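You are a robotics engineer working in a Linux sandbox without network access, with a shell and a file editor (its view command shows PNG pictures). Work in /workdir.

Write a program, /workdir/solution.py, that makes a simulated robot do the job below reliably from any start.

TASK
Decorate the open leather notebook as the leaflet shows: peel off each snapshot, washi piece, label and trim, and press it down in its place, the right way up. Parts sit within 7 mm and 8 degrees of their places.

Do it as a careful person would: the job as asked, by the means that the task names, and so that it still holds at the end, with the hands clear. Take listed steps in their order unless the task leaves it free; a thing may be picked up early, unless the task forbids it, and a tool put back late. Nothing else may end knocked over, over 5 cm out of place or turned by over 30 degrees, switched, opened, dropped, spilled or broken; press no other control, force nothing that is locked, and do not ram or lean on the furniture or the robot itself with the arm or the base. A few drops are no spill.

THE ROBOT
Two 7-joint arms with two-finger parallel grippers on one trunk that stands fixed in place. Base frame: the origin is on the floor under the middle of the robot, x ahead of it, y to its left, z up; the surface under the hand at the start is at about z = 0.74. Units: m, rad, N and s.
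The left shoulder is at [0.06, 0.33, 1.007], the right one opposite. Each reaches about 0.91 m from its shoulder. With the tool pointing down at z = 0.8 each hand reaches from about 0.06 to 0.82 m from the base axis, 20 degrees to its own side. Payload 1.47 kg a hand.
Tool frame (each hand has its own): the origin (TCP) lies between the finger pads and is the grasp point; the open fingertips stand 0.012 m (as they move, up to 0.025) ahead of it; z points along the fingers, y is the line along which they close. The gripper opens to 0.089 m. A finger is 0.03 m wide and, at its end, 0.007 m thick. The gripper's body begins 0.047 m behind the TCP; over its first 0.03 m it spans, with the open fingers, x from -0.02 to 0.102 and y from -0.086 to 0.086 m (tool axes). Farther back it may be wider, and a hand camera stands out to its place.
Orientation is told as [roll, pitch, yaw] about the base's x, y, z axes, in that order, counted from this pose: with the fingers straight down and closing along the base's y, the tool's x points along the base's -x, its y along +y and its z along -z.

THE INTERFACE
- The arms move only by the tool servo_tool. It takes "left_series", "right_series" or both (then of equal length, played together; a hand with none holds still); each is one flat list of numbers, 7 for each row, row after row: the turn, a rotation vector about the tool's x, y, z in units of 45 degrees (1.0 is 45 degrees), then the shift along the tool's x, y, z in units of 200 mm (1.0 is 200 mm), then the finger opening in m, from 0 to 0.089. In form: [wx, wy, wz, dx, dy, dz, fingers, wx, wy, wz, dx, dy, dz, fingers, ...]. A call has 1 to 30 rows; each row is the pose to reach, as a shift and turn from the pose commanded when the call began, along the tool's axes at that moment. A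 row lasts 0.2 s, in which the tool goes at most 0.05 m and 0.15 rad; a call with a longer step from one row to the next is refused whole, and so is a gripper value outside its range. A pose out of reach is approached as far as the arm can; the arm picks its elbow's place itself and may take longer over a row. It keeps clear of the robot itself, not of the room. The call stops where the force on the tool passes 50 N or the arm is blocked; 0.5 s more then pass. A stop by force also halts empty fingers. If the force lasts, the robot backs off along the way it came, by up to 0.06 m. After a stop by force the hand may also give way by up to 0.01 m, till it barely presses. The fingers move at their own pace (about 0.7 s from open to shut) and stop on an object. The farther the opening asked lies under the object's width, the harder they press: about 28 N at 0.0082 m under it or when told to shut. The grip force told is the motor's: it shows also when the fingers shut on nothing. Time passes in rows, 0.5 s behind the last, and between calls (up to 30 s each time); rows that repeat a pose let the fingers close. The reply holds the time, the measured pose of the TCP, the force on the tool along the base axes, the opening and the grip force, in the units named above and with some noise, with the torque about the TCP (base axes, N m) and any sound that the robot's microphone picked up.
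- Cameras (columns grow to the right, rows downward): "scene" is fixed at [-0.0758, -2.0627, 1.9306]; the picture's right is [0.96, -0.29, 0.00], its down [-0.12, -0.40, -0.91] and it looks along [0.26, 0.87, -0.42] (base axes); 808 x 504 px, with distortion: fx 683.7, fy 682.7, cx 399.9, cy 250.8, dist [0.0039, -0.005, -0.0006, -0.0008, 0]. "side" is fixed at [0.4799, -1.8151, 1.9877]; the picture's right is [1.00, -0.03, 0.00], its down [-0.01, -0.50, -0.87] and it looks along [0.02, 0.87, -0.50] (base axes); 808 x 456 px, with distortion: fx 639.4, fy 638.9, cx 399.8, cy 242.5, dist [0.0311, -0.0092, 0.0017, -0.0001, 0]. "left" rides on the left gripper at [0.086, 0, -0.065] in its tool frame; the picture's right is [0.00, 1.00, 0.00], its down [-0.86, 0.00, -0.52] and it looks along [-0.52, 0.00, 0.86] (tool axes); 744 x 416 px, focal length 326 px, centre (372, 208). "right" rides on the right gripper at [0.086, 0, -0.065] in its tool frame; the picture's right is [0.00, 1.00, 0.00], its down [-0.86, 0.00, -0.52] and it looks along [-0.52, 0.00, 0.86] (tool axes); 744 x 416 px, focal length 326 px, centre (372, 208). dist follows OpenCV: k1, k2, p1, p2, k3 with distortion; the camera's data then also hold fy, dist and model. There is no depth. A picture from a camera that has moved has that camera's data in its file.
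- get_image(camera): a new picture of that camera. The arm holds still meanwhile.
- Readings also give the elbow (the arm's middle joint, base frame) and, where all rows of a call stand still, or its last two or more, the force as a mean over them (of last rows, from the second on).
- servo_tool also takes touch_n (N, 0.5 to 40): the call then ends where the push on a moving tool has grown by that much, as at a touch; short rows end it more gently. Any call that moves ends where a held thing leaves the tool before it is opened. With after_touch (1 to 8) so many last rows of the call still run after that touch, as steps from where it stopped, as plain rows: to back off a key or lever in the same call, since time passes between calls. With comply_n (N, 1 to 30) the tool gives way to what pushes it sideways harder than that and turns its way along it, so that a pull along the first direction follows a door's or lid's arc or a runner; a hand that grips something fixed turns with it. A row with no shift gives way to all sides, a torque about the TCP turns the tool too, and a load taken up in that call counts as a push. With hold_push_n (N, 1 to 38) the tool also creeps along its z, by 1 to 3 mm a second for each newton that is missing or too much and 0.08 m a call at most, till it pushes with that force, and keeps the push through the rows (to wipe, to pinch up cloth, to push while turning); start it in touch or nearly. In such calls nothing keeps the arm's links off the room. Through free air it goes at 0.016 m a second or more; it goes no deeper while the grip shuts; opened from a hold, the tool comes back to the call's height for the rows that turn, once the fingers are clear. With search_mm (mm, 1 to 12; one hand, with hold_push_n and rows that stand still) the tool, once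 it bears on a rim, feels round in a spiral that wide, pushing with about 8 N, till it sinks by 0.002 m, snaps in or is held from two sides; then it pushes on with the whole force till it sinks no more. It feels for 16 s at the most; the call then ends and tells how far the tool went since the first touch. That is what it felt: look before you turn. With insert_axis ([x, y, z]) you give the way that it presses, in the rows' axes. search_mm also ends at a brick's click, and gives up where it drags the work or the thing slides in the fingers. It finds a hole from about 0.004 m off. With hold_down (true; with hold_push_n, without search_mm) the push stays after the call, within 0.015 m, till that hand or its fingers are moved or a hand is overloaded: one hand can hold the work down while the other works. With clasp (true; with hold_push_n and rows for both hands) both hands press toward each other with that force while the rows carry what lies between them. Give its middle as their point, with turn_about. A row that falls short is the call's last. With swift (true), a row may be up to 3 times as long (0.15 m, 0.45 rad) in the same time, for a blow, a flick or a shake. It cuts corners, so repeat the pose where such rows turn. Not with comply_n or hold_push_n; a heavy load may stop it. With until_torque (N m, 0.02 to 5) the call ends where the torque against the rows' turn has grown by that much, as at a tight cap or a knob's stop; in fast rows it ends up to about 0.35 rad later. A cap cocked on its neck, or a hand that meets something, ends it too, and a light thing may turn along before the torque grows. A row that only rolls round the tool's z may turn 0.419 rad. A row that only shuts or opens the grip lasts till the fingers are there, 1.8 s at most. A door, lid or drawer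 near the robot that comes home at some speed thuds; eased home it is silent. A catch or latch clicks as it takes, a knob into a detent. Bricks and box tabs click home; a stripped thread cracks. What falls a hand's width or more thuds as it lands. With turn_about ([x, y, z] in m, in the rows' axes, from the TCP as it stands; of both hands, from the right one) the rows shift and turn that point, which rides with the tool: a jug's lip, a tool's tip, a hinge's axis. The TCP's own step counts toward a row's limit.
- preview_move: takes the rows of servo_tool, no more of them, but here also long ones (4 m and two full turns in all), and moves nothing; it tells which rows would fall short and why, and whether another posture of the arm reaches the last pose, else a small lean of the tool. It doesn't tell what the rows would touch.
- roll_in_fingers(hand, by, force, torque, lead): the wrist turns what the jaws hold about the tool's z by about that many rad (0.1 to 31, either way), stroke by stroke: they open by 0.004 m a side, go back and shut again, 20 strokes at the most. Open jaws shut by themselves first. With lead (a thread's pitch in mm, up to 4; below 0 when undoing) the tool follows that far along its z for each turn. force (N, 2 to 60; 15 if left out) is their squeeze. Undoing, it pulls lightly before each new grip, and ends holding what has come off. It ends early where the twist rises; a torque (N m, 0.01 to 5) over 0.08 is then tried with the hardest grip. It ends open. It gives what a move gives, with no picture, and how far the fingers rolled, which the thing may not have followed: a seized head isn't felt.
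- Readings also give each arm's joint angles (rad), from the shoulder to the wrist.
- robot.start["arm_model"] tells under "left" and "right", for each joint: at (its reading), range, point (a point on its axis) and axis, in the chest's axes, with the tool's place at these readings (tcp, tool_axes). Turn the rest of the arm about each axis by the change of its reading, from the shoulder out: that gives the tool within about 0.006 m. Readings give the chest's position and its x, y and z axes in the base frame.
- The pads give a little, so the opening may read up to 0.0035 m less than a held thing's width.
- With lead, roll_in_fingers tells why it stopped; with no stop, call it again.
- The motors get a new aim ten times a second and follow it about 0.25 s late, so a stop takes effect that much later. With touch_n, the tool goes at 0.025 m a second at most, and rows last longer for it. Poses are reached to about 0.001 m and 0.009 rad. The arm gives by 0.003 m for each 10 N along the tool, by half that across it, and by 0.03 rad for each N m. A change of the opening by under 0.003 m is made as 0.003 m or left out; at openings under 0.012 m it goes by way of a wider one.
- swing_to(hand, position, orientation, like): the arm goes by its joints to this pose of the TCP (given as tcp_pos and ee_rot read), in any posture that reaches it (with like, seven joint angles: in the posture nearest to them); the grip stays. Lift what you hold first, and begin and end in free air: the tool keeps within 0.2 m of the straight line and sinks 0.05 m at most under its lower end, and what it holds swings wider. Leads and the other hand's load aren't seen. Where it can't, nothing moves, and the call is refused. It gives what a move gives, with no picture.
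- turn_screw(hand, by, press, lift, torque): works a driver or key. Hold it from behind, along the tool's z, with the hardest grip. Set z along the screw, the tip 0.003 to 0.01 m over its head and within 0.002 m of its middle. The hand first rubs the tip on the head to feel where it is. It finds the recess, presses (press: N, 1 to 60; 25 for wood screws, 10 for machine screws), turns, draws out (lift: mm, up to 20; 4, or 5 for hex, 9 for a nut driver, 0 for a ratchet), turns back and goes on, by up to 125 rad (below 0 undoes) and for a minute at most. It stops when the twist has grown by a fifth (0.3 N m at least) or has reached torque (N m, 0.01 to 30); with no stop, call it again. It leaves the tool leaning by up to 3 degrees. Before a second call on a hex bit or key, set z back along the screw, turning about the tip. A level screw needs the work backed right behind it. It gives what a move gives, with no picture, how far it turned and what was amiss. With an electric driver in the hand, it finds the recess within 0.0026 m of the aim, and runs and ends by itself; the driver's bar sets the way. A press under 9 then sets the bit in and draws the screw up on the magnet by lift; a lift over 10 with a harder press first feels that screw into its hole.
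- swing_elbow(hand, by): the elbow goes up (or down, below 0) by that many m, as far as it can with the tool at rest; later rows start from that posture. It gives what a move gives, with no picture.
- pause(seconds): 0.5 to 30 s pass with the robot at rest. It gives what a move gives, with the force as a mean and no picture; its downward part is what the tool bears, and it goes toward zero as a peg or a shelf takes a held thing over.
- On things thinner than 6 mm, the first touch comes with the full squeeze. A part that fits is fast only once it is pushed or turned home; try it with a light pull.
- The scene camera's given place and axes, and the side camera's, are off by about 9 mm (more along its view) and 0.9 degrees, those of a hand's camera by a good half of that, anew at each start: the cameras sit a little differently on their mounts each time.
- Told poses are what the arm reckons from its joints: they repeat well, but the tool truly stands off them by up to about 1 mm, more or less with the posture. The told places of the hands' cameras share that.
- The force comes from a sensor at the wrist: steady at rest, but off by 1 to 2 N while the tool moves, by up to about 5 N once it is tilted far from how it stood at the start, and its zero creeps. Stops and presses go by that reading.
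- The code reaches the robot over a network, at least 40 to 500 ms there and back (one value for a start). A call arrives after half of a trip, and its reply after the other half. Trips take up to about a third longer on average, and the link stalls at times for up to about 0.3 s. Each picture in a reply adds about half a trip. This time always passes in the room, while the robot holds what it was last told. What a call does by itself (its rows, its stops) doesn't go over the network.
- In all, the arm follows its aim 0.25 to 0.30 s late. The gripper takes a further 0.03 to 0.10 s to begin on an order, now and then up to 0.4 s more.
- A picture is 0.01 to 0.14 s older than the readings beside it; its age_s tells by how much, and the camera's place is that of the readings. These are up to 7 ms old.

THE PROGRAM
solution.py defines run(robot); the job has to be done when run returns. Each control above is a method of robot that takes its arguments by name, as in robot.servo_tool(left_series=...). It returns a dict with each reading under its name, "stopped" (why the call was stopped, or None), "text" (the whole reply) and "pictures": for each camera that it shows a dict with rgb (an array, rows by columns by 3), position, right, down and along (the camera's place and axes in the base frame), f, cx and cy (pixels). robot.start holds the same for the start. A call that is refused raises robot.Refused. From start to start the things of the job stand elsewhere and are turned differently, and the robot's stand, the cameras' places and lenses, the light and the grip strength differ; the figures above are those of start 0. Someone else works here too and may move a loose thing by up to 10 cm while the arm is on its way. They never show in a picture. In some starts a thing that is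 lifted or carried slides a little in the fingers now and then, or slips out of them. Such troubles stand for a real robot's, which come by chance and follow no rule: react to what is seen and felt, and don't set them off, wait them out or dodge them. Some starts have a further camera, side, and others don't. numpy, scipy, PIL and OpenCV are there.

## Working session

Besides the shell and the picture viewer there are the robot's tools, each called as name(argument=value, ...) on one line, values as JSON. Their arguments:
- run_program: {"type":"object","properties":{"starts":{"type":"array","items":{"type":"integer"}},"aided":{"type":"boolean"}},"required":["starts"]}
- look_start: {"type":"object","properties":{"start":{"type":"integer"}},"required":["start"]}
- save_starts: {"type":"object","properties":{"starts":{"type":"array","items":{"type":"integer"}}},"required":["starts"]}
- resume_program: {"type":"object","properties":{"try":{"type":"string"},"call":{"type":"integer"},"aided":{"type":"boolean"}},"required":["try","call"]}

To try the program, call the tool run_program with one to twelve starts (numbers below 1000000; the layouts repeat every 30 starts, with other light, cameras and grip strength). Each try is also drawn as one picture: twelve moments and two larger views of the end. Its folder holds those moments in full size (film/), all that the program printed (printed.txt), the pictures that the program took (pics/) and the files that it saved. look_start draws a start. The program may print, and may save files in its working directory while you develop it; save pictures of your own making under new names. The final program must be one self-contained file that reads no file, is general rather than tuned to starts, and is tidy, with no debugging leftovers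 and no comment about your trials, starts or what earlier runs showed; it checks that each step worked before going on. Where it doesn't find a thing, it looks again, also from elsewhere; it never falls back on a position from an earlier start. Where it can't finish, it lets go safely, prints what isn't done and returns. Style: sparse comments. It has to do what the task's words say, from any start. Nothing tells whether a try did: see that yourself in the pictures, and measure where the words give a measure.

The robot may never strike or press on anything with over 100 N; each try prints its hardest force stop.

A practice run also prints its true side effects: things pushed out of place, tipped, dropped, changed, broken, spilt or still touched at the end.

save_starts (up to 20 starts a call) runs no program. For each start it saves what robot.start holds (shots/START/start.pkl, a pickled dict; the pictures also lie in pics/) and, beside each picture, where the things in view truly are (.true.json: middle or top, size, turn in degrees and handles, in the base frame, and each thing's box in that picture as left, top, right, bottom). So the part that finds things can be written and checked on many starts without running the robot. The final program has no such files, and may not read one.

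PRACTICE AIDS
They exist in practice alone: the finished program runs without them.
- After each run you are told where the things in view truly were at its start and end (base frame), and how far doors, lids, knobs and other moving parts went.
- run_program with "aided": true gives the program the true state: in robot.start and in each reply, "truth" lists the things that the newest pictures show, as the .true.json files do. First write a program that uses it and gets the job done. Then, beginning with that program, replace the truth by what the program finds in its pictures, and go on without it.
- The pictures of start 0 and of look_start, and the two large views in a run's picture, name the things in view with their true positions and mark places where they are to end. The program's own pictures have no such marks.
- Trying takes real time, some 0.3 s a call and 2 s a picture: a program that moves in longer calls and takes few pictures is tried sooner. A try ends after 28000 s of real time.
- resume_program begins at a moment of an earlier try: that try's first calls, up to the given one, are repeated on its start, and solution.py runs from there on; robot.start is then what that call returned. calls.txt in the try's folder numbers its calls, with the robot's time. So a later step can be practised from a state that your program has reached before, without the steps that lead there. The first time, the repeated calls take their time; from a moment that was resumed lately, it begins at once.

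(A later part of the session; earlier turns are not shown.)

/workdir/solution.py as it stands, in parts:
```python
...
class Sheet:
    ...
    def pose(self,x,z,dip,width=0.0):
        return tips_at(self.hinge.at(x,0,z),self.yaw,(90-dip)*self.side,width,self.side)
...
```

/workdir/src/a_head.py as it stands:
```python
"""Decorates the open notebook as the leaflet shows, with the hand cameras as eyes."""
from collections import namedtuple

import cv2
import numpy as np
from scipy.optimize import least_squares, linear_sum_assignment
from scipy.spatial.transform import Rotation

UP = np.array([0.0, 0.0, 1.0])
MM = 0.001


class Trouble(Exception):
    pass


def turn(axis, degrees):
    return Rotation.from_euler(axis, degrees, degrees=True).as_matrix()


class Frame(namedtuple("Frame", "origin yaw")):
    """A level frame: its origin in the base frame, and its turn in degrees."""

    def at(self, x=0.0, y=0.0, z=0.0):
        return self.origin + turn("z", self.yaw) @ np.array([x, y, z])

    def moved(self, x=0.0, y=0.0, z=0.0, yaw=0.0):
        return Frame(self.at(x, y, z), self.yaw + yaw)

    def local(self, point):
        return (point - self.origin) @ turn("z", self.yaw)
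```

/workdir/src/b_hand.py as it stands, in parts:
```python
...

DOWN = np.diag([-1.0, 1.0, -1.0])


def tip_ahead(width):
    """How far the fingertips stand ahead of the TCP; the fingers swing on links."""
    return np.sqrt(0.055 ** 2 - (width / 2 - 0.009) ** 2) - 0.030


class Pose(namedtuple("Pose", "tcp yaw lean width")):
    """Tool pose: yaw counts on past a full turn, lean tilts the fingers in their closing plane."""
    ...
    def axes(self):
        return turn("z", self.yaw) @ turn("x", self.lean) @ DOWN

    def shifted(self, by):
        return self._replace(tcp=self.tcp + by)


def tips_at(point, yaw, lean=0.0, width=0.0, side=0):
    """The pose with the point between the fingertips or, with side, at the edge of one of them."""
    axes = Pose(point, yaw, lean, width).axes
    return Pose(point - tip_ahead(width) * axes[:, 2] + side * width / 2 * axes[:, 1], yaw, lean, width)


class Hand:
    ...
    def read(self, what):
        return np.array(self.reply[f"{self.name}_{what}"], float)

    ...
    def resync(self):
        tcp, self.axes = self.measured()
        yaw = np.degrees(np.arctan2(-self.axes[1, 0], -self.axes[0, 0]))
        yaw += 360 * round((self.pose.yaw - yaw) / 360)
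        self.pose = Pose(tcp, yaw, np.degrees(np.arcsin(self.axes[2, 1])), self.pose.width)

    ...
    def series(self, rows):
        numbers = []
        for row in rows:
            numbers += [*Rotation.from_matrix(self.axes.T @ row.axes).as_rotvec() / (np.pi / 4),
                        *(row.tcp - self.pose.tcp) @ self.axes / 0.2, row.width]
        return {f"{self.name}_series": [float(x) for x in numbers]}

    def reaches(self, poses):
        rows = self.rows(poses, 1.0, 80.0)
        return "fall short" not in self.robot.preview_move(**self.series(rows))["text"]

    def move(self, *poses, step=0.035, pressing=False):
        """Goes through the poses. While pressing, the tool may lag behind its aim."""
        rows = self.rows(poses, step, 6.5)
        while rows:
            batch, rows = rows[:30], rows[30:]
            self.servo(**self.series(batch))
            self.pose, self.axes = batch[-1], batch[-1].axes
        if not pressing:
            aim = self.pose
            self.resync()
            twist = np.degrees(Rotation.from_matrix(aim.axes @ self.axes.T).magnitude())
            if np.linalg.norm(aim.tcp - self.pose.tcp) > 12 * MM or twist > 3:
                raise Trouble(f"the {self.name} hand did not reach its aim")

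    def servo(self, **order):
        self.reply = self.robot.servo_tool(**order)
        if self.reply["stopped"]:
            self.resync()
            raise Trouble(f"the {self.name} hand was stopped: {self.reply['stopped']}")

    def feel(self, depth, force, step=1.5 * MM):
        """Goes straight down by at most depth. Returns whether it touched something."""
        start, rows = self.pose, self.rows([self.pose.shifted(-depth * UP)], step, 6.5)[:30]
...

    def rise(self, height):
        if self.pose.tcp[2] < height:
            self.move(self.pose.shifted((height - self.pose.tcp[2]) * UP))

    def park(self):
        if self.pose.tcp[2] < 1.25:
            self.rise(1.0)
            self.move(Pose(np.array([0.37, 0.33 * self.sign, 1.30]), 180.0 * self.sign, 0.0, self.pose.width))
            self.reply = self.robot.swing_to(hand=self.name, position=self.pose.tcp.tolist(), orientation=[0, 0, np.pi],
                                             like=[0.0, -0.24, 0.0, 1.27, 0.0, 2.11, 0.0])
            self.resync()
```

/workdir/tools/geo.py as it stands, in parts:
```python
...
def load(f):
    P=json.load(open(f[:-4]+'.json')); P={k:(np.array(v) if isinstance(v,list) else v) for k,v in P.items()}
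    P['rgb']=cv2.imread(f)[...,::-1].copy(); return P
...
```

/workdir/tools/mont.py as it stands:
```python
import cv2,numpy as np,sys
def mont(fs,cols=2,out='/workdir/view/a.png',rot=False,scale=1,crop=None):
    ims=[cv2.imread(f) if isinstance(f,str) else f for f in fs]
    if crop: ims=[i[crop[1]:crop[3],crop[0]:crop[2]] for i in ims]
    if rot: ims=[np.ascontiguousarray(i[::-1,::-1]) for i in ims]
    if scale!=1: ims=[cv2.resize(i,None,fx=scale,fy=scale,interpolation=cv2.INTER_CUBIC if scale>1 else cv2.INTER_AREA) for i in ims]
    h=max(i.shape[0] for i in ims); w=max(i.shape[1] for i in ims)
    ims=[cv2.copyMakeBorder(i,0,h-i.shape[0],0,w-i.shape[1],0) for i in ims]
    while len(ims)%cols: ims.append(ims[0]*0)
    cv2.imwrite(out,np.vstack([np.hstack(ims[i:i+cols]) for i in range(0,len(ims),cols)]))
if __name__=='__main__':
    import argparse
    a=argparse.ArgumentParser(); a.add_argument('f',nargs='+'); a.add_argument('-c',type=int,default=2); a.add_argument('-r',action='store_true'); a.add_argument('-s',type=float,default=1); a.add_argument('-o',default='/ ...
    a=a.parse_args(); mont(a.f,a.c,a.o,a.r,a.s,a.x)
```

View /workdir/runs/053_start18/film.png

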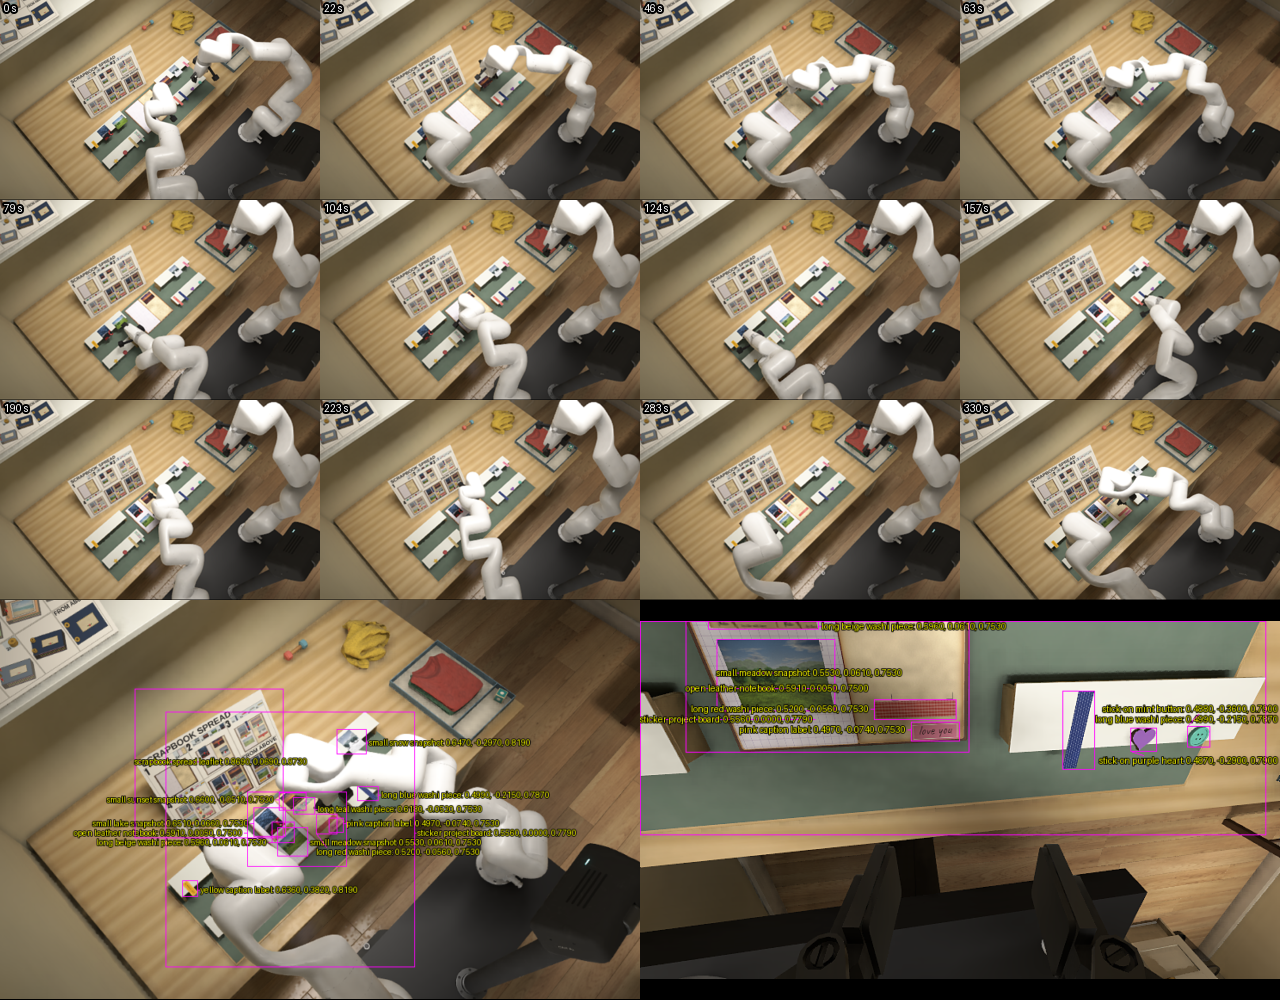

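```bash
cd /workdir && ls runs/053_start18/pics | head -12; python3 - <<'E'
s=open('/workdir/src/b_hand.py').read()
old=s[s.index('    def reaches'):s.index('    def servo')]
new='''    def reaches(self, poses):
        try:
            return "fall short" not in self.robot.preview_move(**self.series(self.rows(poses, 1.0, 80.0)))["text"]
        except self.robot.Refused:
            return False

    def play(self, *poses, step=5 * MM):
        """Goes through the poses; the tool may be held back by what it presses on."""
        rows = self.rows(poses, step, 6.5)
        while rows:
            batch, rows = rows[:30], rows[30:]
            self.servo(**self.series(batch))
            self.pose, self.axes = batch[-1], batch[-1].axes

    def move(self, *poses, step=0.035, within=0.015):
        """Goes through free air, and makes up for what the arm missed of the last pose."""
        for _ in range(3):
            self.play(*poses, step=step)
            self.resync()
            poses, step = poses[-1:], min(step, 0.01)
            twist = np.degrees(Rotation.from_matrix(poses[0].axes @ self.axes.T).magnitude())
            if np.linalg.norm(poses[0].tcp - self.pose.tcp) < within and twist < 1.5 + within / 0.01:
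                return
        raise Trouble(f"the {self.name} hand does not reach its aim")

'''
s=s.replace(old,new)
old=s[s.index('    def rise'):]
new='''    def rise(self, height):
        if self.pose.tcp[2] < height:
            self.move(self.pose.shifted((height - self.pose.tcp[2]) * UP), within=0.04)

    def park(self):
        if self.pose.tcp[2] < 1.25:
            aside = Pose(np.array([0.37, 0.33 * self.sign, 1.30]), 180.0 * self.sign, 0.0, self.pose.width)
            self.rise(0.93)
            self.move(aside, step=0.045, within=0.25)
            self.reply = self.robot.swing_to(hand=self.name, position=aside.tcp.tolist(), orientation=[0, 0, np.pi],
                                             like=[0.0, -0.24, 0.0, 1.27, 0.0, 2.11, 0.0])
            self.pose = aside
            self.resync()
'''
s=s.replace(old,new)
open('/workdir/src/b_hand.py','w').write(s)
E
cat > exp/c1.py <<'E'
np.set_printoptions(precision=4,suppress=True,linewidth=200)
def run(robot):
    print(hasattr(robot,'Refused'))
    hands=[Hand(robot,n) for n in('left','right')]
    for h in hands: print(h.pose)
    for h in hands: h.move(Pose(np.array([0.40,0.22*h.sign,1.15]),0.0,0.0,0.089),within=0.1); print(h.pose)
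    for h in hands: T=robot.get_image(camera=h.name)['truth']
    t=[t for t in T+robot.start['truth'] if 'notebook' in t['name']][0]; N=np.array([*t['centre'][:2],0.753]); print('N',N)
    hands[1].park()
    for h,views in ((hands[0],((90,0,.18),(180,-25,.12),(270,25,.10))),(hands[1],((-270,0,.18),(-180,25,.12),(-90,25,.10)))):
        for yaw,lean,d in views:
            p=tips_at(N,yaw,lean,0.089); p=p.shifted(-d*p.axes[:,2])
            try: h.move(p,within=0.03)
            except Trouble as e: print(e,h.reply['text'][-400:])
            robot.get_image(camera=h.name); print(h.name,h.reply['time_s'],h.pose.tcp-p.tcp,h.pose.yaw-p.yaw,h.pose.lean-p.lean)
        h.move(tips_at(N+[0,0.03*h.sign,0.012],h.pose.yaw,0,0.0),within=0.002); print(h.feel(0.02,4),h.read('tcp_pos')[2]-tip_ahead(0),h.read('force'),h.reply['time_s'],h.reply['stopped'])
        h.move(h.pose.shifted(0.02*UP))
        if h is hands[0]: h.park()
E
cat src/a_head.py src/b_hand.py src/c_parts.py exp/c1.py > solution.py
```

```text
000_left.json
000_left.png
000_right.json
000_right.png
000_scene.json
000_scene.png
000_side.json
000_side.png
005_left.json
005_left.png
009_right.json
009_right.png
```

run_program(starts=[39,51,35,43], aided=true)

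```text
start 39: the program ran to its end; ended at 52 s after 31 calls; force stops 0; side effects: none; picture: runs/054_start39/film.png
truly, at the start (base frame, m): small lake snapshot middle [0.648, 0.447, 0.819], turned -90.0 degrees; small meadow snapshot middle [0.636, 0.342, 0.819], turned -90.0 degrees; small sunset snapshot middle [0.636, -0.042, 0.819], turned -90.0 degrees; small snow snapshot middle [0.646, -0.147, 0.819], turned -90.0 degrees; long beige washi piece middle [0.498, 0.365, 0.787], turned 0.0 degrees; long teal washi piece middle [0.498, 0.315, 0.787], turned 0.0 degrees; long red washi piece middle [0.498, -0.015, 0.787], turned 0.0 degrees; long blue washi piece middle [0.498, -0.065, 0.787], turned 0.0 degrees; yellow caption label middle [0.635, 0.532, 0.819], turned 0.0 degrees; pink caption label middle [0.635, -0.232, 0.819], turned 0.0 degrees; stick-on wax seal middle [0.487, 0.44, 0.79], turned -90.0 degrees; stick-on gold star middle [0.488, 0.51, 0.79], turned -90.0 degrees; stick-on purple heart middle [0.487, -0.14, 0.79], turned -90.0 degrees; stick-on mint button middle [0.487, -0.21, 0.79], turned -90.0 degrees; sticker project board middle [0.555, 0.15, 0.779], turned -90.0 degrees; open leather notebook middle [0.59, 0.15, 0.75], turned -90.0 degrees
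truly, at the end (base frame, m): small lake snapshot middle [0.648, 0.447, 0.819], turned -90.0 degrees; small meadow snapshot middle [0.636, 0.342, 0.819], turned -90.0 degrees; small sunset snapshot middle [0.636, -0.042, 0.819], turned -90.0 degrees; small snow snapshot middle [0.646, -0.147, 0.819], turned -90.0 degrees; long beige washi piece middle [0.498, 0.365, 0.787], turned 0.0 degrees; long teal washi piece middle [0.498, 0.315, 0.787], turned 0.0 degrees; long red washi piece middle [0.498, -0.015, 0.787], turned 0.0 degrees; long blue washi piece middle [0.498, -0.065, 0.787], turned 0.0 degrees; yellow caption label middle [0.635, 0.532, 0.819], turned 0.0 degrees; pink caption label middle [0.635, -0.232, 0.819], turned 0.0 degrees; stick-on wax seal middle [0.487, 0.44, 0.79], turned -90.0 degrees; stick-on gold star middle [0.488, 0.51, 0.79], turned -90.0 degrees; stick-on purple heart middle [0.487, -0.14, 0.79], turned -90.0 degrees; stick-on mint button middle [0.487, -0.21, 0.79], turned -90.0 degrees; open leather notebook middle [0.59, 0.15, 0.75], turned -90.0 degrees; sticker project board middle [0.555, 0.15, 0.779], turned -90.0 degrees
True
Pose(tcp=array([0.4312, 0.1683, 1.072 ]), yaw=np.float64(0.11459155902616462), lean=np.float64(0.0), width=array(0.0889))
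Pose(tcp=array([ 0.3723, -0.1213,  1.0694]), yaw=np.float64(0.0), lean=np.float64(0.0), width=array(0.0889))
Pose(tcp=array([0.3995, 0.2201, 1.1496]), yaw=np.float64(0.11459155902616462), lean=np.float64(-0.11459132984281739), width=0.089)
Pose(tcp=array([ 0.4002, -0.2199,  1.1492]), yaw=np.float64(0.11459155902616462), lean=np.float64(0.11459132984281739), width=0.089)
N [0.59  0.15  0.753]
left 14.2 [-0.0002 -0.0008  0.0006] -0.1029219439738398 0.0
left 18.1 [-0.0001  0.0004  0.0001] 0.02333923010462513 -0.21008903831157966
left 22.2 [-0.0007  0.0002 -0.0005] 0.10292194397385401 -0.30584835908857144
True 0.7530413601349979 [0.  0.1 0.4] 26.9 stopped in row 12 (left hand): the force on the tool changed by as much as was asked; the commanded pose now lies on the row's line, as far along as the tool got
right 39.8 [-0.0099 -0.0214  0.015 ] 3.9077826219419194 -0.057295664921523284
the right hand does not reach its aim 0.286, 0.368, -0.251, 1.682, 2.218]
right_elbow: [0.2741, -0.1421, 1.093]
right hand out of reach, approached as far as the arm can: row 1 (row 1: the arm is stretched; short by 0.007 m and 0.087 rad)
right joints allow a turn about the tool's z of: [0.873, -5.236]
chest position: [-0.0, -0.0001, 1.0071]
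chest axes: [[1.0, 0.0, 0.0], [0.0, 1.0, 0.0], [0.0, 0.0, 1.0]]
head pan, tilt: [0.234, 0.874]
right 42.9 [-0.0121 -0.0761  0.084 ] -82.82635794581239 -24.48433901573379
the right hand does not reach its aim 98, 0.18, 0.41, -0.148, 1.681, 1.93]
right_elbow: [0.273, -0.1421, 1.095]
right hand out of reach, approached as far as the arm can: row 2 (row 2: the arm is stretched; short by 0.004 m and 0.105 rad)
right joints allow a turn about the tool's z of: [1.222, -5.061]
chest position: [-0.0, -0.0001, 1.0071]
chest axes: [[1.0, 0.0, 0.0], [0.0, 1.0, 0.0], [0.0, 0.0, 1.0]]
head pan, tilt: [0.234, 0.874]
right 46.3 [ 0.0284 -0.0212  0.091 ] -156.8981312411755 -22.70818716388632
True 0.752541360134998 [0.2 0.1 0.4] 51.4 stopped in row 12 (right hand): the force on the tool changed by as much as was asked; the commanded pose now lies on the row's line, as far along as the tool got

start 51: the program ran to its end; ended at 66 s after 28 calls; force stops 0; side effects: none; picture: runs/054_start51/film.png
truly, at the start (base frame, m): small lake snapshot middle [0.498, 0.247, 0.819], turned -90.0 degrees; small meadow snapshot middle [0.486, 0.142, 0.819], turned -90.0 degrees; small sunset snapshot middle [0.486, -0.242, 0.819], turned -90.0 degrees; small snow snapshot middle [0.496, -0.347, 0.819], turned -90.0 degrees; long beige washi piece middle [0.348, 0.165, 0.787], turned 0.0 degrees; long teal washi piece middle [0.348, 0.115, 0.787], turned 0.0 degrees; long red washi piece middle [0.348, -0.215, 0.787], turned 0.0 degrees; long blue washi piece middle [0.348, -0.265, 0.787], turned 0.0 degrees; pink caption label middle [0.485, -0.432, 0.819], turned 0.0 degrees; stick-on purple heart middle [0.337, -0.34, 0.79], turned -90.0 degrees; stick-on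 mint button middle [0.337, -0.41, 0.79], turned -90.0 degrees; sticker project board middle [0.405, -0.05, 0.779], turned -90.0 degrees; open leather notebook middle [0.44, -0.05, 0.75], turned -90.0 degrees; scrapbook spread leaflet middle [0.727, 0.065, 0.873], turned -89.0 degrees
truly, at the end (base frame, m): small lake snapshot middle [0.498, 0.247, 0.819], turned -90.0 degrees; small meadow snapshot middle [0.486, 0.142, 0.819], turned -90.0 degrees; small sunset snapshot middle [0.486, -0.242, 0.819], turned -90.0 degrees; small snow snapshot middle [0.496, -0.347, 0.819], turned -90.0 degrees; long beige washi piece middle [0.348, 0.165, 0.787], turned 0.0 degrees; long teal washi piece middle [0.348, 0.115, 0.787], turned 0.0 degrees; long red washi piece middle [0.348, -0.215, 0.787], turned 0.0 degrees; long blue washi piece middle [0.348, -0.265, 0.787], turned 0.0 degrees; yellow caption label middle [0.485, 0.332, 0.819], turned 0.0 degrees; pink caption label middle [0.485, -0.432, 0.819], turned 0.0 degrees; stick-on wax seal middle [0.337, 0.24, 0.79], turned -90.0 degrees; stick-on purple heart middle [0.337, -0.34, 0.79], turned -90.0 degrees; stick-on mint button middle [0.337, -0.41, 0.79], turned -90.0 degrees; open leather notebook middle [0.44, -0.05, 0.75], turned -90.0 degrees; sticker project board middle [0.405, -0.05, 0.779], turned -90.0 degrees; scrapbook spread leaflet middle [0.727, 0.065, 0.873], turned -89.0 degrees
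True
Pose(tcp=array([ 0.4621, -0.0307,  1.0133]), yaw=np.float64(0.0), lean=np.float64(-0.11459155902616465), width=array(0.0888))
Pose(tcp=array([ 0.4454, -0.3915,  1.0543]), yaw=np.float64(-360.0), lean=np.float64(0.0), width=array(0.0888))
Pose(tcp=array([0.3992, 0.2195, 1.1497]), yaw=np.float64(-2.426575502459321e-20), lean=np.float64(-0.11459132984281739), width=0.089)
Pose(tcp=array([ 0.3998, -0.2202,  1.1501]), yaw=np.float64(0.0), lean=np.float64(0.0), width=0.089)
N [ 0.44  -0.05   0.753]
left 27.3 [ 0.0002  0.     -0.0005] 0.12626117407849335 -0.11459064229369242
left 31.4 [-0.0007  0.0001  0.0008] -0.09125232892151303 0.07633591180918486
left 35.9 [ 0.0002  0.0007 -0.0002] -0.24085273310464572 -0.019373809699327893
True 0.7527413601349979 [0.1 0.1 0.3] 40.7 stopped in row 10 (left hand): the force on the tool changed by as much as was asked; the commanded pose now lies on the row's line, as far along as the tool got
right 52.1 [-0.0013  0.001  -0.0002] 0.011669615052312565 1.2424041724466862e-17
right 56.3 [ 0.0013 -0.0014 -0.0003] -0.02333923010462513 0.4393261038085541
right 60.2 [-0.0002  0.0004 -0.0004] -0.011669615052326776 0.21002160408998094
True 0.7532413601349979 [ 0.  -0.1  0. ] 65.2 stopped in row 10 (right hand): the force on the tool changed by as much as was asked; the commanded pose now lies on the row's line, as far along as the tool got

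start 35: the program ran to its end; ended at 66 s after 28 calls; force stops 0; side effects: none; picture: runs/054_start35/film.png
truly, at the start (base frame, m): small lake snapshot middle [0.598, 0.247, 0.819], turned -90.0 degrees; small meadow snapshot middle [0.586, 0.142, 0.819], turned -90.0 degrees; small sunset snapshot middle [0.586, -0.242, 0.819], turned -90.0 degrees; small snow snapshot middle [0.596, -0.347, 0.819], turned -90.0 degrees; long beige washi piece middle [0.448, 0.165, 0.787], turned 0.0 degrees; long teal washi piece middle [0.448, 0.115, 0.787], turned 0.0 degrees; long red washi piece middle [0.448, -0.215, 0.787], turned 0.0 degrees; long blue washi piece middle [0.448, -0.265, 0.787], turned 0.0 degrees; yellow caption label middle [0.585, 0.332, 0.819], turned 0.0 degrees; pink caption label middle [0.585, -0.432, 0.819], turned 0.0 degrees; stick-on wax seal middle [0.437, 0.24, 0.79], turned -90.0 degrees; stick-on gold star middle [0.438, 0.31, 0.79], turned -90.0 degrees; stick-on purple heart middle [0.437, -0.34, 0.79], turned -90.0 degrees; stick-on mint button middle [0.437, -0.41, 0.79], turned -90.0 degrees; sticker project board middle [0.505, -0.05, 0.779], turned -90.0 degrees; open leather notebook middle [0.54, -0.05, 0.75], turned -90.0 degrees
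truly, at the end (base frame, m): small lake snapshot middle [0.598, 0.247, 0.819], turned -90.0 degrees; small meadow snapshot middle [0.586, 0.142, 0.819], turned -90.0 degrees; small sunset snapshot middle [0.586, -0.242, 0.819], turned -90.0 degrees; small snow snapshot middle [0.596, -0.347, 0.819], turned -90.0 degrees; long beige washi piece middle [0.448, 0.165, 0.787], turned 0.0 degrees; long teal washi piece middle [0.448, 0.115, 0.787], turned 0.0 degrees; long red washi piece middle [0.448, -0.215, 0.787], turned 0.0 degrees; long blue washi piece middle [0.448, -0.265, 0.787], turned 0.0 degrees; yellow caption label middle [0.585, 0.332, 0.819], turned 0.0 degrees; pink caption label middle [0.585, -0.432, 0.819], turned 0.0 degrees; stick-on wax seal middle [0.437, 0.24, 0.79], turned -90.0 degrees; stick-on gold star middle [0.438, 0.31, 0.79], turned -90.0 degrees; stick-on purple heart middle [0.437, -0.34, 0.79], turned -90.0 degrees; stick-on mint button middle [0.437, -0.41, 0.79], turned -90.0 degrees; open leather notebook middle [0.54, -0.05, 0.75], turned -90.0 degrees; sticker project board middle [0.505, -0.05, 0.779], turned -90.0 degrees
True
Pose(tcp=array([ 0.4625, -0.0048,  1.0446]), yaw=np.float64(0.0), lean=np.float64(0.0), width=array(0.089))
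Pose(tcp=array([ 0.4667, -0.4499,  1.0772]), yaw=np.float64(-359.88540844097383), lean=np.float64(-0.11459155902616465), width=array(0.089))
Pose(tcp=array([0.3996, 0.2201, 1.1497]), yaw=np.float64(0.0), lean=np.float64(-0.11459155902616465), width=0.089)
Pose(tcp=array([ 0.4001, -0.2203,  1.1504]), yaw=np.float64(0.0), lean=np.float64(0.0), width=0.089)
N [ 0.54  -0.05   0.753]
left 26.8 [ 0.0007 -0.0005 -0.0005] -0.21751350300000638 0.11459064229369248
left 30.6 [-0.0008  0.0037  0.0033] -3.5862948792195084 0.9932725278299017
left 35.0 [0.0004 0.0005 0.0004] 0.045626164460770724 -0.0769882097234138
True 0.7527413601349979 [0.  0.  0.5] 39.6 stopped in row 11 (left hand): the force on the tool changed by as much as was asked; the commanded pose now lies on the row's line, as far along as the tool got
right 51.9 [-0.0006  0.0006  0.0008] 0.12626117407847914 -1.2424041724466862e-17
right 56.5 [ 0.0007  0.0005 -0.001 ] -0.14854810843459632 -0.19098044156089244
right 60.4 [-0.0003 -0.0012  0.0004] 0.10292194397385401 -0.01904013229610868
True 0.753541360134998 [ 0.1 -0.1  0.5] 64.7 stopped in row 10 (right hand): the force on the tool changed by as much as was asked; the commanded pose now lies on the row's line, as far along as the tool got

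start 43: the program ran to its end; ended at 60 s after 27 calls; force stops 0; side effects: none; picture: runs/054_start43/film.png
truly, at the start (base frame, m): small lake snapshot middle [0.498, 0.397, 0.819], turned -90.0 degrees; small meadow snapshot middle [0.486, 0.292, 0.819], turned -90.0 degrees; small sunset snapshot middle [0.486, -0.092, 0.819], turned -90.0 degrees; small snow snapshot middle [0.496, -0.197, 0.819], turned -90.0 degrees; long beige washi piece middle [0.348, 0.315, 0.787], turned 0.0 degrees; long teal washi piece middle [0.348, 0.265, 0.787], turned 0.0 degrees; long red washi piece middle [0.348, -0.065, 0.787], turned 0.0 degrees; long blue washi piece middle [0.348, -0.115, 0.787], turned 0.0 degrees; yellow caption label middle [0.485, 0.482, 0.819], turned 0.0 degrees; pink caption label middle [0.485, -0.282, 0.819], turned 0.0 degrees; stick-on wax seal middle [0.337, 0.39, 0.79], turned -90.0 degrees; stick-on gold star middle [0.338, 0.46, 0.79], turned -90.0 degrees; stick-on purple heart middle [0.337, -0.19, 0.79], turned -90.0 degrees; stick-on mint button middle [0.337, -0.26, 0.79], turned -90.0 degrees; sticker project board middle [0.405, 0.1, 0.779], turned -90.0 degrees; open leather notebook middle [0.44, 0.1, 0.75], turned -90.0 degrees
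truly, at the end (base frame, m): small lake snapshot middle [0.498, 0.397, 0.819], turned -90.0 degrees; small meadow snapshot middle [0.486, 0.292, 0.819], turned -90.0 degrees; small sunset snapshot middle [0.486, -0.092, 0.819], turned -90.0 degrees; small snow snapshot middle [0.496, -0.197, 0.819], turned -90.0 degrees; long beige washi piece middle [0.348, 0.315, 0.787], turned 0.0 degrees; long teal washi piece middle [0.348, 0.265, 0.787], turned 0.0 degrees; long red washi piece middle [0.348, -0.065, 0.787], turned 0.0 degrees; long blue washi piece middle [0.348, -0.115, 0.787], turned 0.0 degrees; yellow caption label middle [0.485, 0.482, 0.819], turned 0.0 degrees; pink caption label middle [0.485, -0.282, 0.819], turned 0.0 degrees; stick-on wax seal middle [0.337, 0.39, 0.79], turned -90.0 degrees; stick-on gold star middle [0.338, 0.46, 0.79], turned -90.0 degrees; stick-on purple heart middle [0.337, -0.19, 0.79], turned -90.0 degrees; stick-on mint button middle [0.337, -0.26, 0.79], turned -90.0 degrees; open leather notebook middle [0.44, 0.1, 0.75], turned -90.0 degrees; sticker project board middle [0.405, 0.1, 0.779], turned -90.0 degrees
True
Pose(tcp=array([0.4395, 0.1451, 1.0076]), yaw=np.float64(0.0), lean=np.float64(0.0), width=array(0.0888))
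Pose(tcp=array([ 0.5588, -0.2786,  0.9868]), yaw=np.float64(2.426575502459321e-20), lean=np.float64(0.11459132984281739), width=array(0.0888))
Pose(tcp=array([0.3999, 0.2201, 1.149 ]), yaw=np.float64(0.11459155902616462), lean=np.float64(0.0), width=0.089)
Pose(tcp=array([ 0.4002, -0.2207,  1.1497]), yaw=np.float64(-0.11459155902616468), lean=np.float64(0.11459064229369245), width=0.089)
N [0.44  0.1   0.753]
left 16.8 [0.0002 0.     0.0013] 0.011669615052326776 -0.17188733853924698
left 21.1 [-0.0006 -0.0003 -0.0006] -0.2058438879476796 0.019093520834896793
left 25.6 [0.     0.0002 0.0003] -0.011669615052312565 0.21014298575622448
True 0.7527413601349979 [ 0.  -0.2  0.3] 30.6 stopped in row 11 (left hand): the force on the tool changed by as much as was asked; the commanded pose now lies on the row's line, as far along as the tool got
right 43.4 [ 0.0008 -0.0014  0.0005] 0.12626117407847914 0.0
right 47.9 [-0.0003  0.0005  0.0003] -0.32043544697381776 0.21008903831157966
right 52.8 [ 0.001   0.0002 -0.0013] -0.06896539456541007 0.09533675616615866
True 0.7534413601349979 [0.1 0.2 0.3] 58.4 stopped in row 11 (right hand): the force on the tool changed by as much as was asked; the commanded pose now lies on the row's line, as far along as the tool got
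```

```bash
cd /workdir; ls runs/054_start43/pics/*.png | xargs -n1 basename | tr '\n' ' '; python3 tools/mont.py -c 2 $(ls runs/054_start43/pics/*.png | grep -v 000_)
```

```text
000_left.png 000_right.png 000_scene.png 000_side.png 003_left.png 004_right.png 010_left.png 012_left.png 015_left.png 026_right.png 028_right.png 031_right.png 
```

View /workdir/view/a.png

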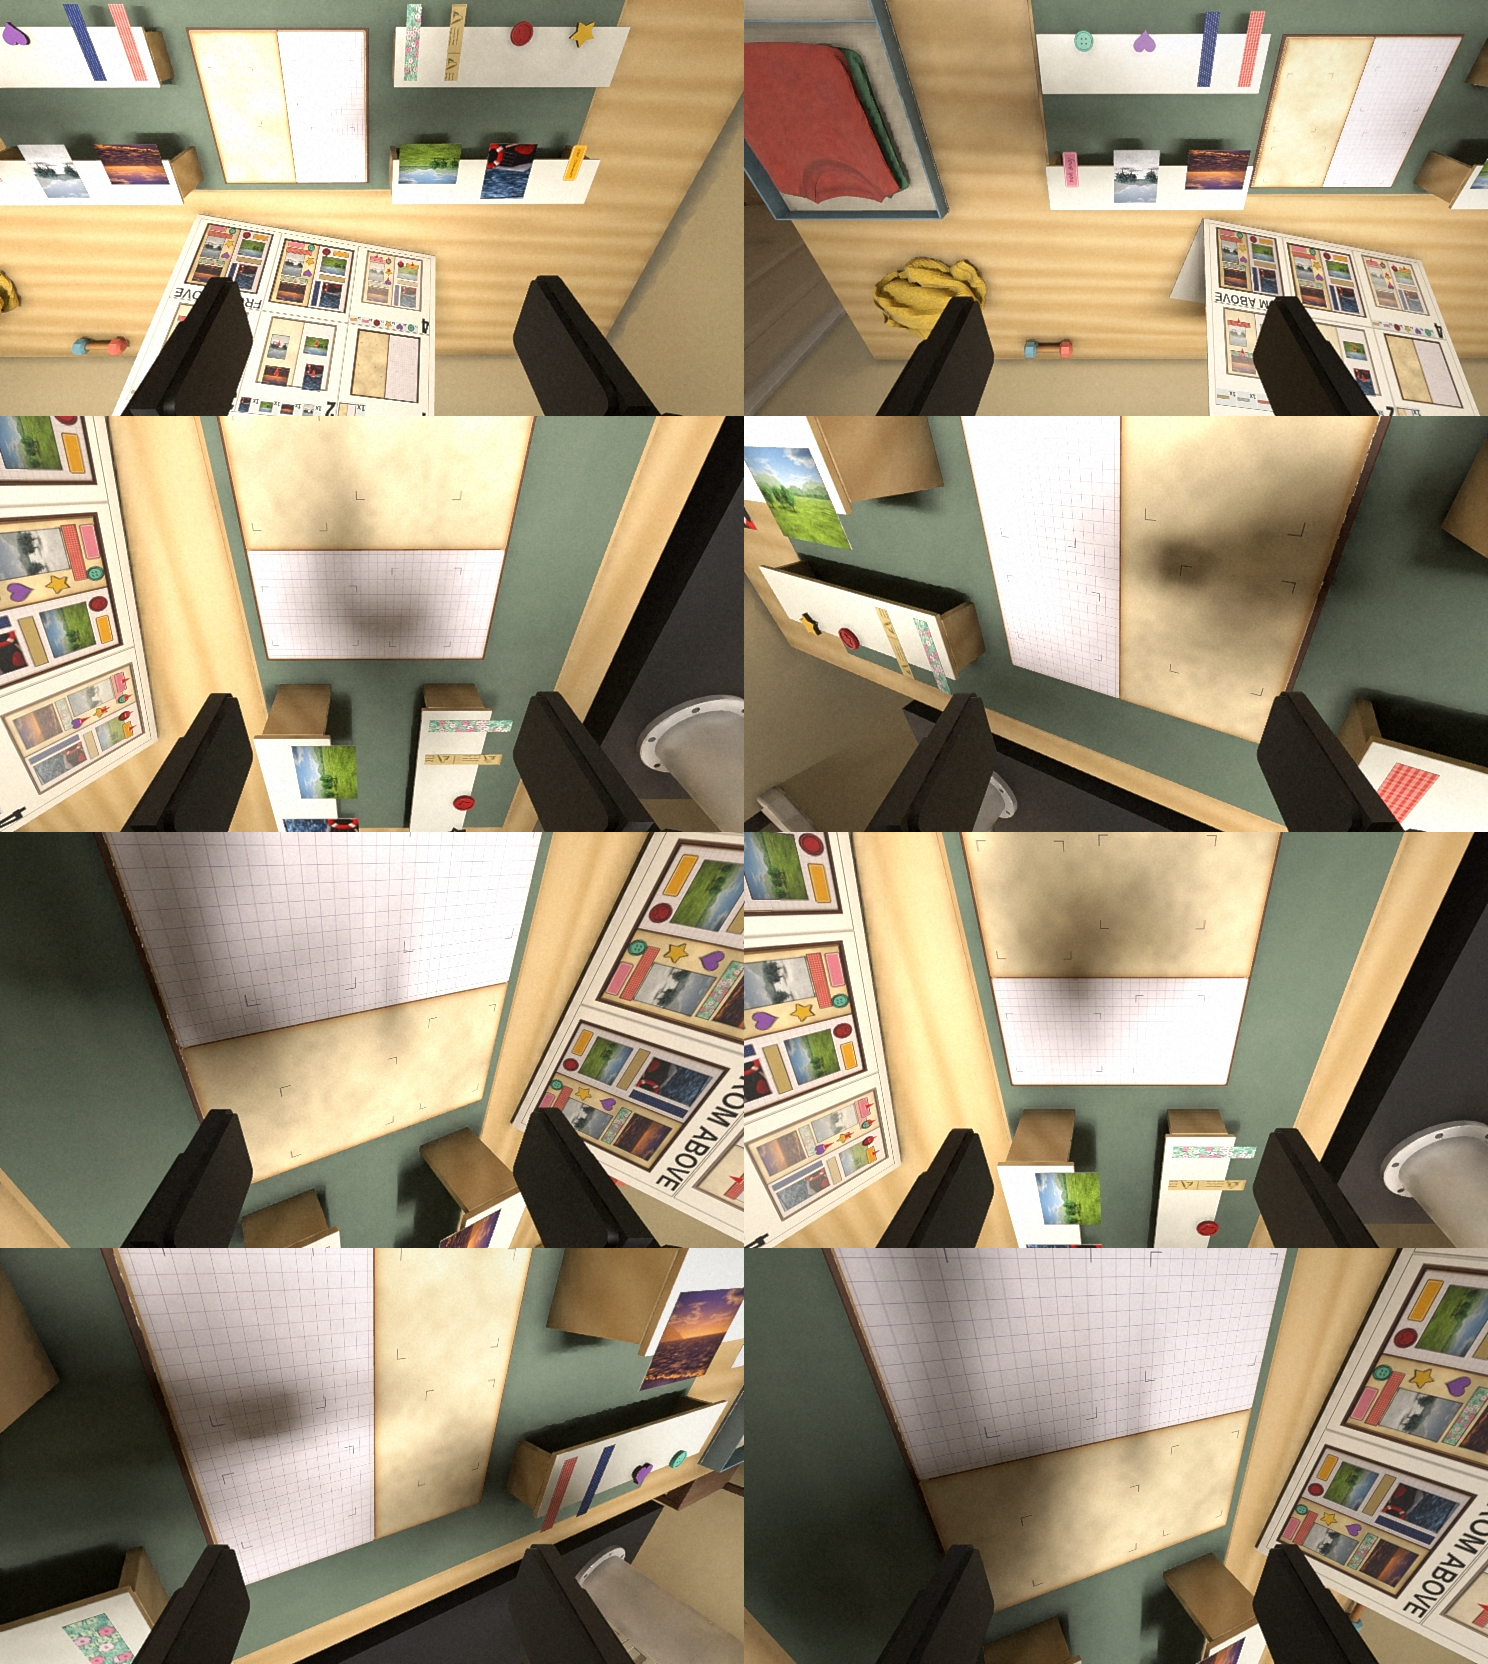

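```bash
cd /workdir && cat > src/d_eyes.py <<'E'


# ---------------------------------------------------------------- seeing

class Outline(namedtuple("Outline", "points normals")):
    """Points along level edges, with the outward normal at each."""

    @classmethod
    def round(cls, corners, spacing, z=0.0, closed=True):
        corners = np.c_[corners, np.full(len(corners), z)]
        points, normals = [], []
        for a, b in list(zip(corners, np.roll(corners, -1, 0)))[:None if closed else -1]:
            length = np.linalg.norm(b - a)
            count = max(1, round(length / spacing))
            points += [a + (b - a) * (k + 0.5) / count for k in range(count)]
            normals += [np.cross(b - a, UP) / length] * count
        return cls(np.array(points), np.array(normals))

    @classmethod
    def box(cls, x0, x1, y0, y1, spacing, z=0.0, closed=True):
        return cls.round([(x0, y0), (x1, y0), (x1, y1), (x0, y1)], spacing, z, closed)

    @classmethod
    def join(cls, outlines):
        return cls(*(np.concatenate(column) for column in zip(*outlines)))


class Picture:
    def __init__(self, hand, data, opening):
        self.hand, self.f, self.centre = hand, data["f"], np.array([data["cx"], data["cy"]])
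        self.told = np.array(data["position"]), np.array([data["right"], data["down"], data["along"]]).T
        self.rgb = data["rgb"].astype(np.float32)
        fingers = np.zeros(self.rgb.shape[:2], np.uint8)
        for side in (1, -1):
            for section in FINGER:
                corners = [(x, side * (opening / 2 + y), tip_ahead(opening) + z) for x, y, z in section]
                pixels = self.pixels((np.array(corners) - CAMERA_PLACE) @ CAMERA_AXES, hand.mount)
                cv2.fillConvexPoly(fingers, cv2.convexHull(pixels.astype(np.int32)), 1)
        self.rgb[fingers > 0] = np.nan

    def pixels(self, told_points, mount):
        local = (told_points - mount[:3]) @ Rotation.from_rotvec(mount[3:]).as_matrix()
        return self.centre + self.f * local[..., :2] / np.maximum(local[..., 2:], 0.01)

    def project(self, points):
        return self.pixels((points - self.told[0]) @ self.told[1], self.hand.mount)

    def cast(self, pixels, height, mount):
        """Where the pixels' rays meet a level plane."""
        eye = self.told[0] + self.told[1] @ mount[:3]
        axes = self.told[1] @ Rotation.from_rotvec(mount[3:]).as_matrix()
        rays = np.c_[(pixels - self.centre) / self.f, np.ones(len(pixels))] @ axes.T
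        return eye + rays * ((height - eye[2]) / rays[:, 2:])

    def sample(self, points):
        """Colours at a grid of points; NaN where they are hidden or out of the picture."""
        pixels = (self.project(points) - 0.5).astype(np.float32)
        return cv2.remap(self.rgb, pixels, None, cv2.INTER_LINEAR, borderValue=(np.nan,) * 3)

    def plan(self, frame, half, pixel):
        x, y = np.mgrid[-half[0]:half[0] + 1, -half[1]:half[1] + 1] * pixel
        return self.sample(frame.origin + np.stack([x, y, 0 * x], -1) @ turn("z", frame.yaw).T)

    def edges(self, outline, frame, reach):
        """The pixels of the steepest fall in brightness across the outline, and the points they belong to."""
        points, normals = frame.origin + outline.points @ turn("z", frame.yaw).T, outline.normals @ turn("z", frame.yaw).T
        stretch = np.linalg.norm(self.project(points + MM * normals) - self.project(points), axis=1) / MM
        offsets = np.arange(-reach - 2, reach + 2.1, 0.5) / stretch[:, None]
        tone = self.sample(points[:, None] + offsets[..., None] * normals[:, None]).mean(-1)
        fall = gaussian_filter1d(-np.gradient(tone, axis=1), 1.2, axis=1)
        rows, at = np.arange(len(points)), 2 + np.argmax(np.nan_to_num(fall[:, 2:-2]), axis=1)
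        before, peak, after = (fall[rows, at + k] for k in (-1, 0, 1))
        good = np.isfinite(fall).all(1) & (peak > 0.04 * tone[rows, at]) & (peak > before) & (peak > after)
        shift = 0.25 * (before - after)[good] / (before - 2 * peak + after)[good] / stretch[good]
        found = points[good] + (offsets[rows, at][good] + shift)[:, None] * normals[good]
        return self.project(found), Outline(outline.points[good], outline.normals[good] * stretch[good, None])
E
python3 - <<'E'
s=open('/workdir/src/a_head.py').read()
if 'gaussian' not in s: s=s.replace("from scipy.optimize","from scipy.ndimage import gaussian_filter1d\nfrom scipy.optimize")
open('/workdir/src/a_head.py','w').write(s)
s=open('/workdir/src/b_hand.py').read()
if 'CAMERA_PLACE' not in s:
    s=s.replace('''DOWN = np.diag([-1.0, 1.0, -1.0])
''','''DOWN = np.diag([-1.0, 1.0, -1.0])
CAMERA_PLACE = np.array([0.086, 0.0, -0.065])
CAMERA_AXES = np.array([[0, 1, 0], [-0.857, 0, -0.515], [-0.515, 0, 0.857]]).T
# Hulls round a finger and its links, from the middle of the fingertip's inner edge.
FINGER = [[(x * MM, y * MM, z * MM) for x, z, out in sections for x in (x, -x) for y in (-2.5, out)]
          for sections in ([(17, 3, 10), (17, -50, 18)], [(20, -35, 22), (24, -70, 48)])]
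''')
open('/workdir/src/b_hand.py','w').write(s)
E
cat > tools/off.py <<'E'
import json,glob,sys,re,types
exec(''.join(open(f'/workdir/src/{n}.py').read() for n in('a_head','b_hand','c_parts','d_eyes')))
np.set_printoptions(precision=2,suppress=True,linewidth=200)
def data(f):
    P=json.load(open(f[:-4]+'.json')); P['rgb']=cv2.imread(f)[...,::-1].copy(); return P
def fake(): return types.SimpleNamespace(mount=np.zeros(6))
def draw(pic,items,raw=None):
    im=np.nan_to_num(pic.rgb,nan=0).astype(np.uint8)[...,::-1].copy() if raw is None else raw[...,::-1].copy()
    for pts,c in items:
        for u,v in pts:
            if abs(u)<2000 and abs(v)<2000: cv2.circle(im,(int((u-.5)*16),int((v-.5)*16)),12,c,-1,cv2.LINE_AA,4)
    return im
sys.path.insert(0,'/workdir/tools')
from mont import mont
E
cat > /tmp/t1.py <<'E'
exec(open('/workdir/tools/off.py').read())
ims=[]
for f,w in (('054_start43/pics/010_left',.089),('054_start43/pics/028_right',.089),('053_start4/pics/032_right',0),('053_start4/pics/042_right',.0244),('053_start4/pics/045_right',.06),('052_start4/pics/446_left',.025)):
    d=data(f'/workdir/runs/{f}.png'); p=Picture(fake(),d,w); im=d['rgb'][...,::-1].copy(); m=np.isnan(p.rgb[...,0]); im[m]=im[m]*0.8+np.array([0,0,50]); ims.append(im)
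mont(ims,2)
E
python3 /tmp/t1.py
```

```text
(no output)
```

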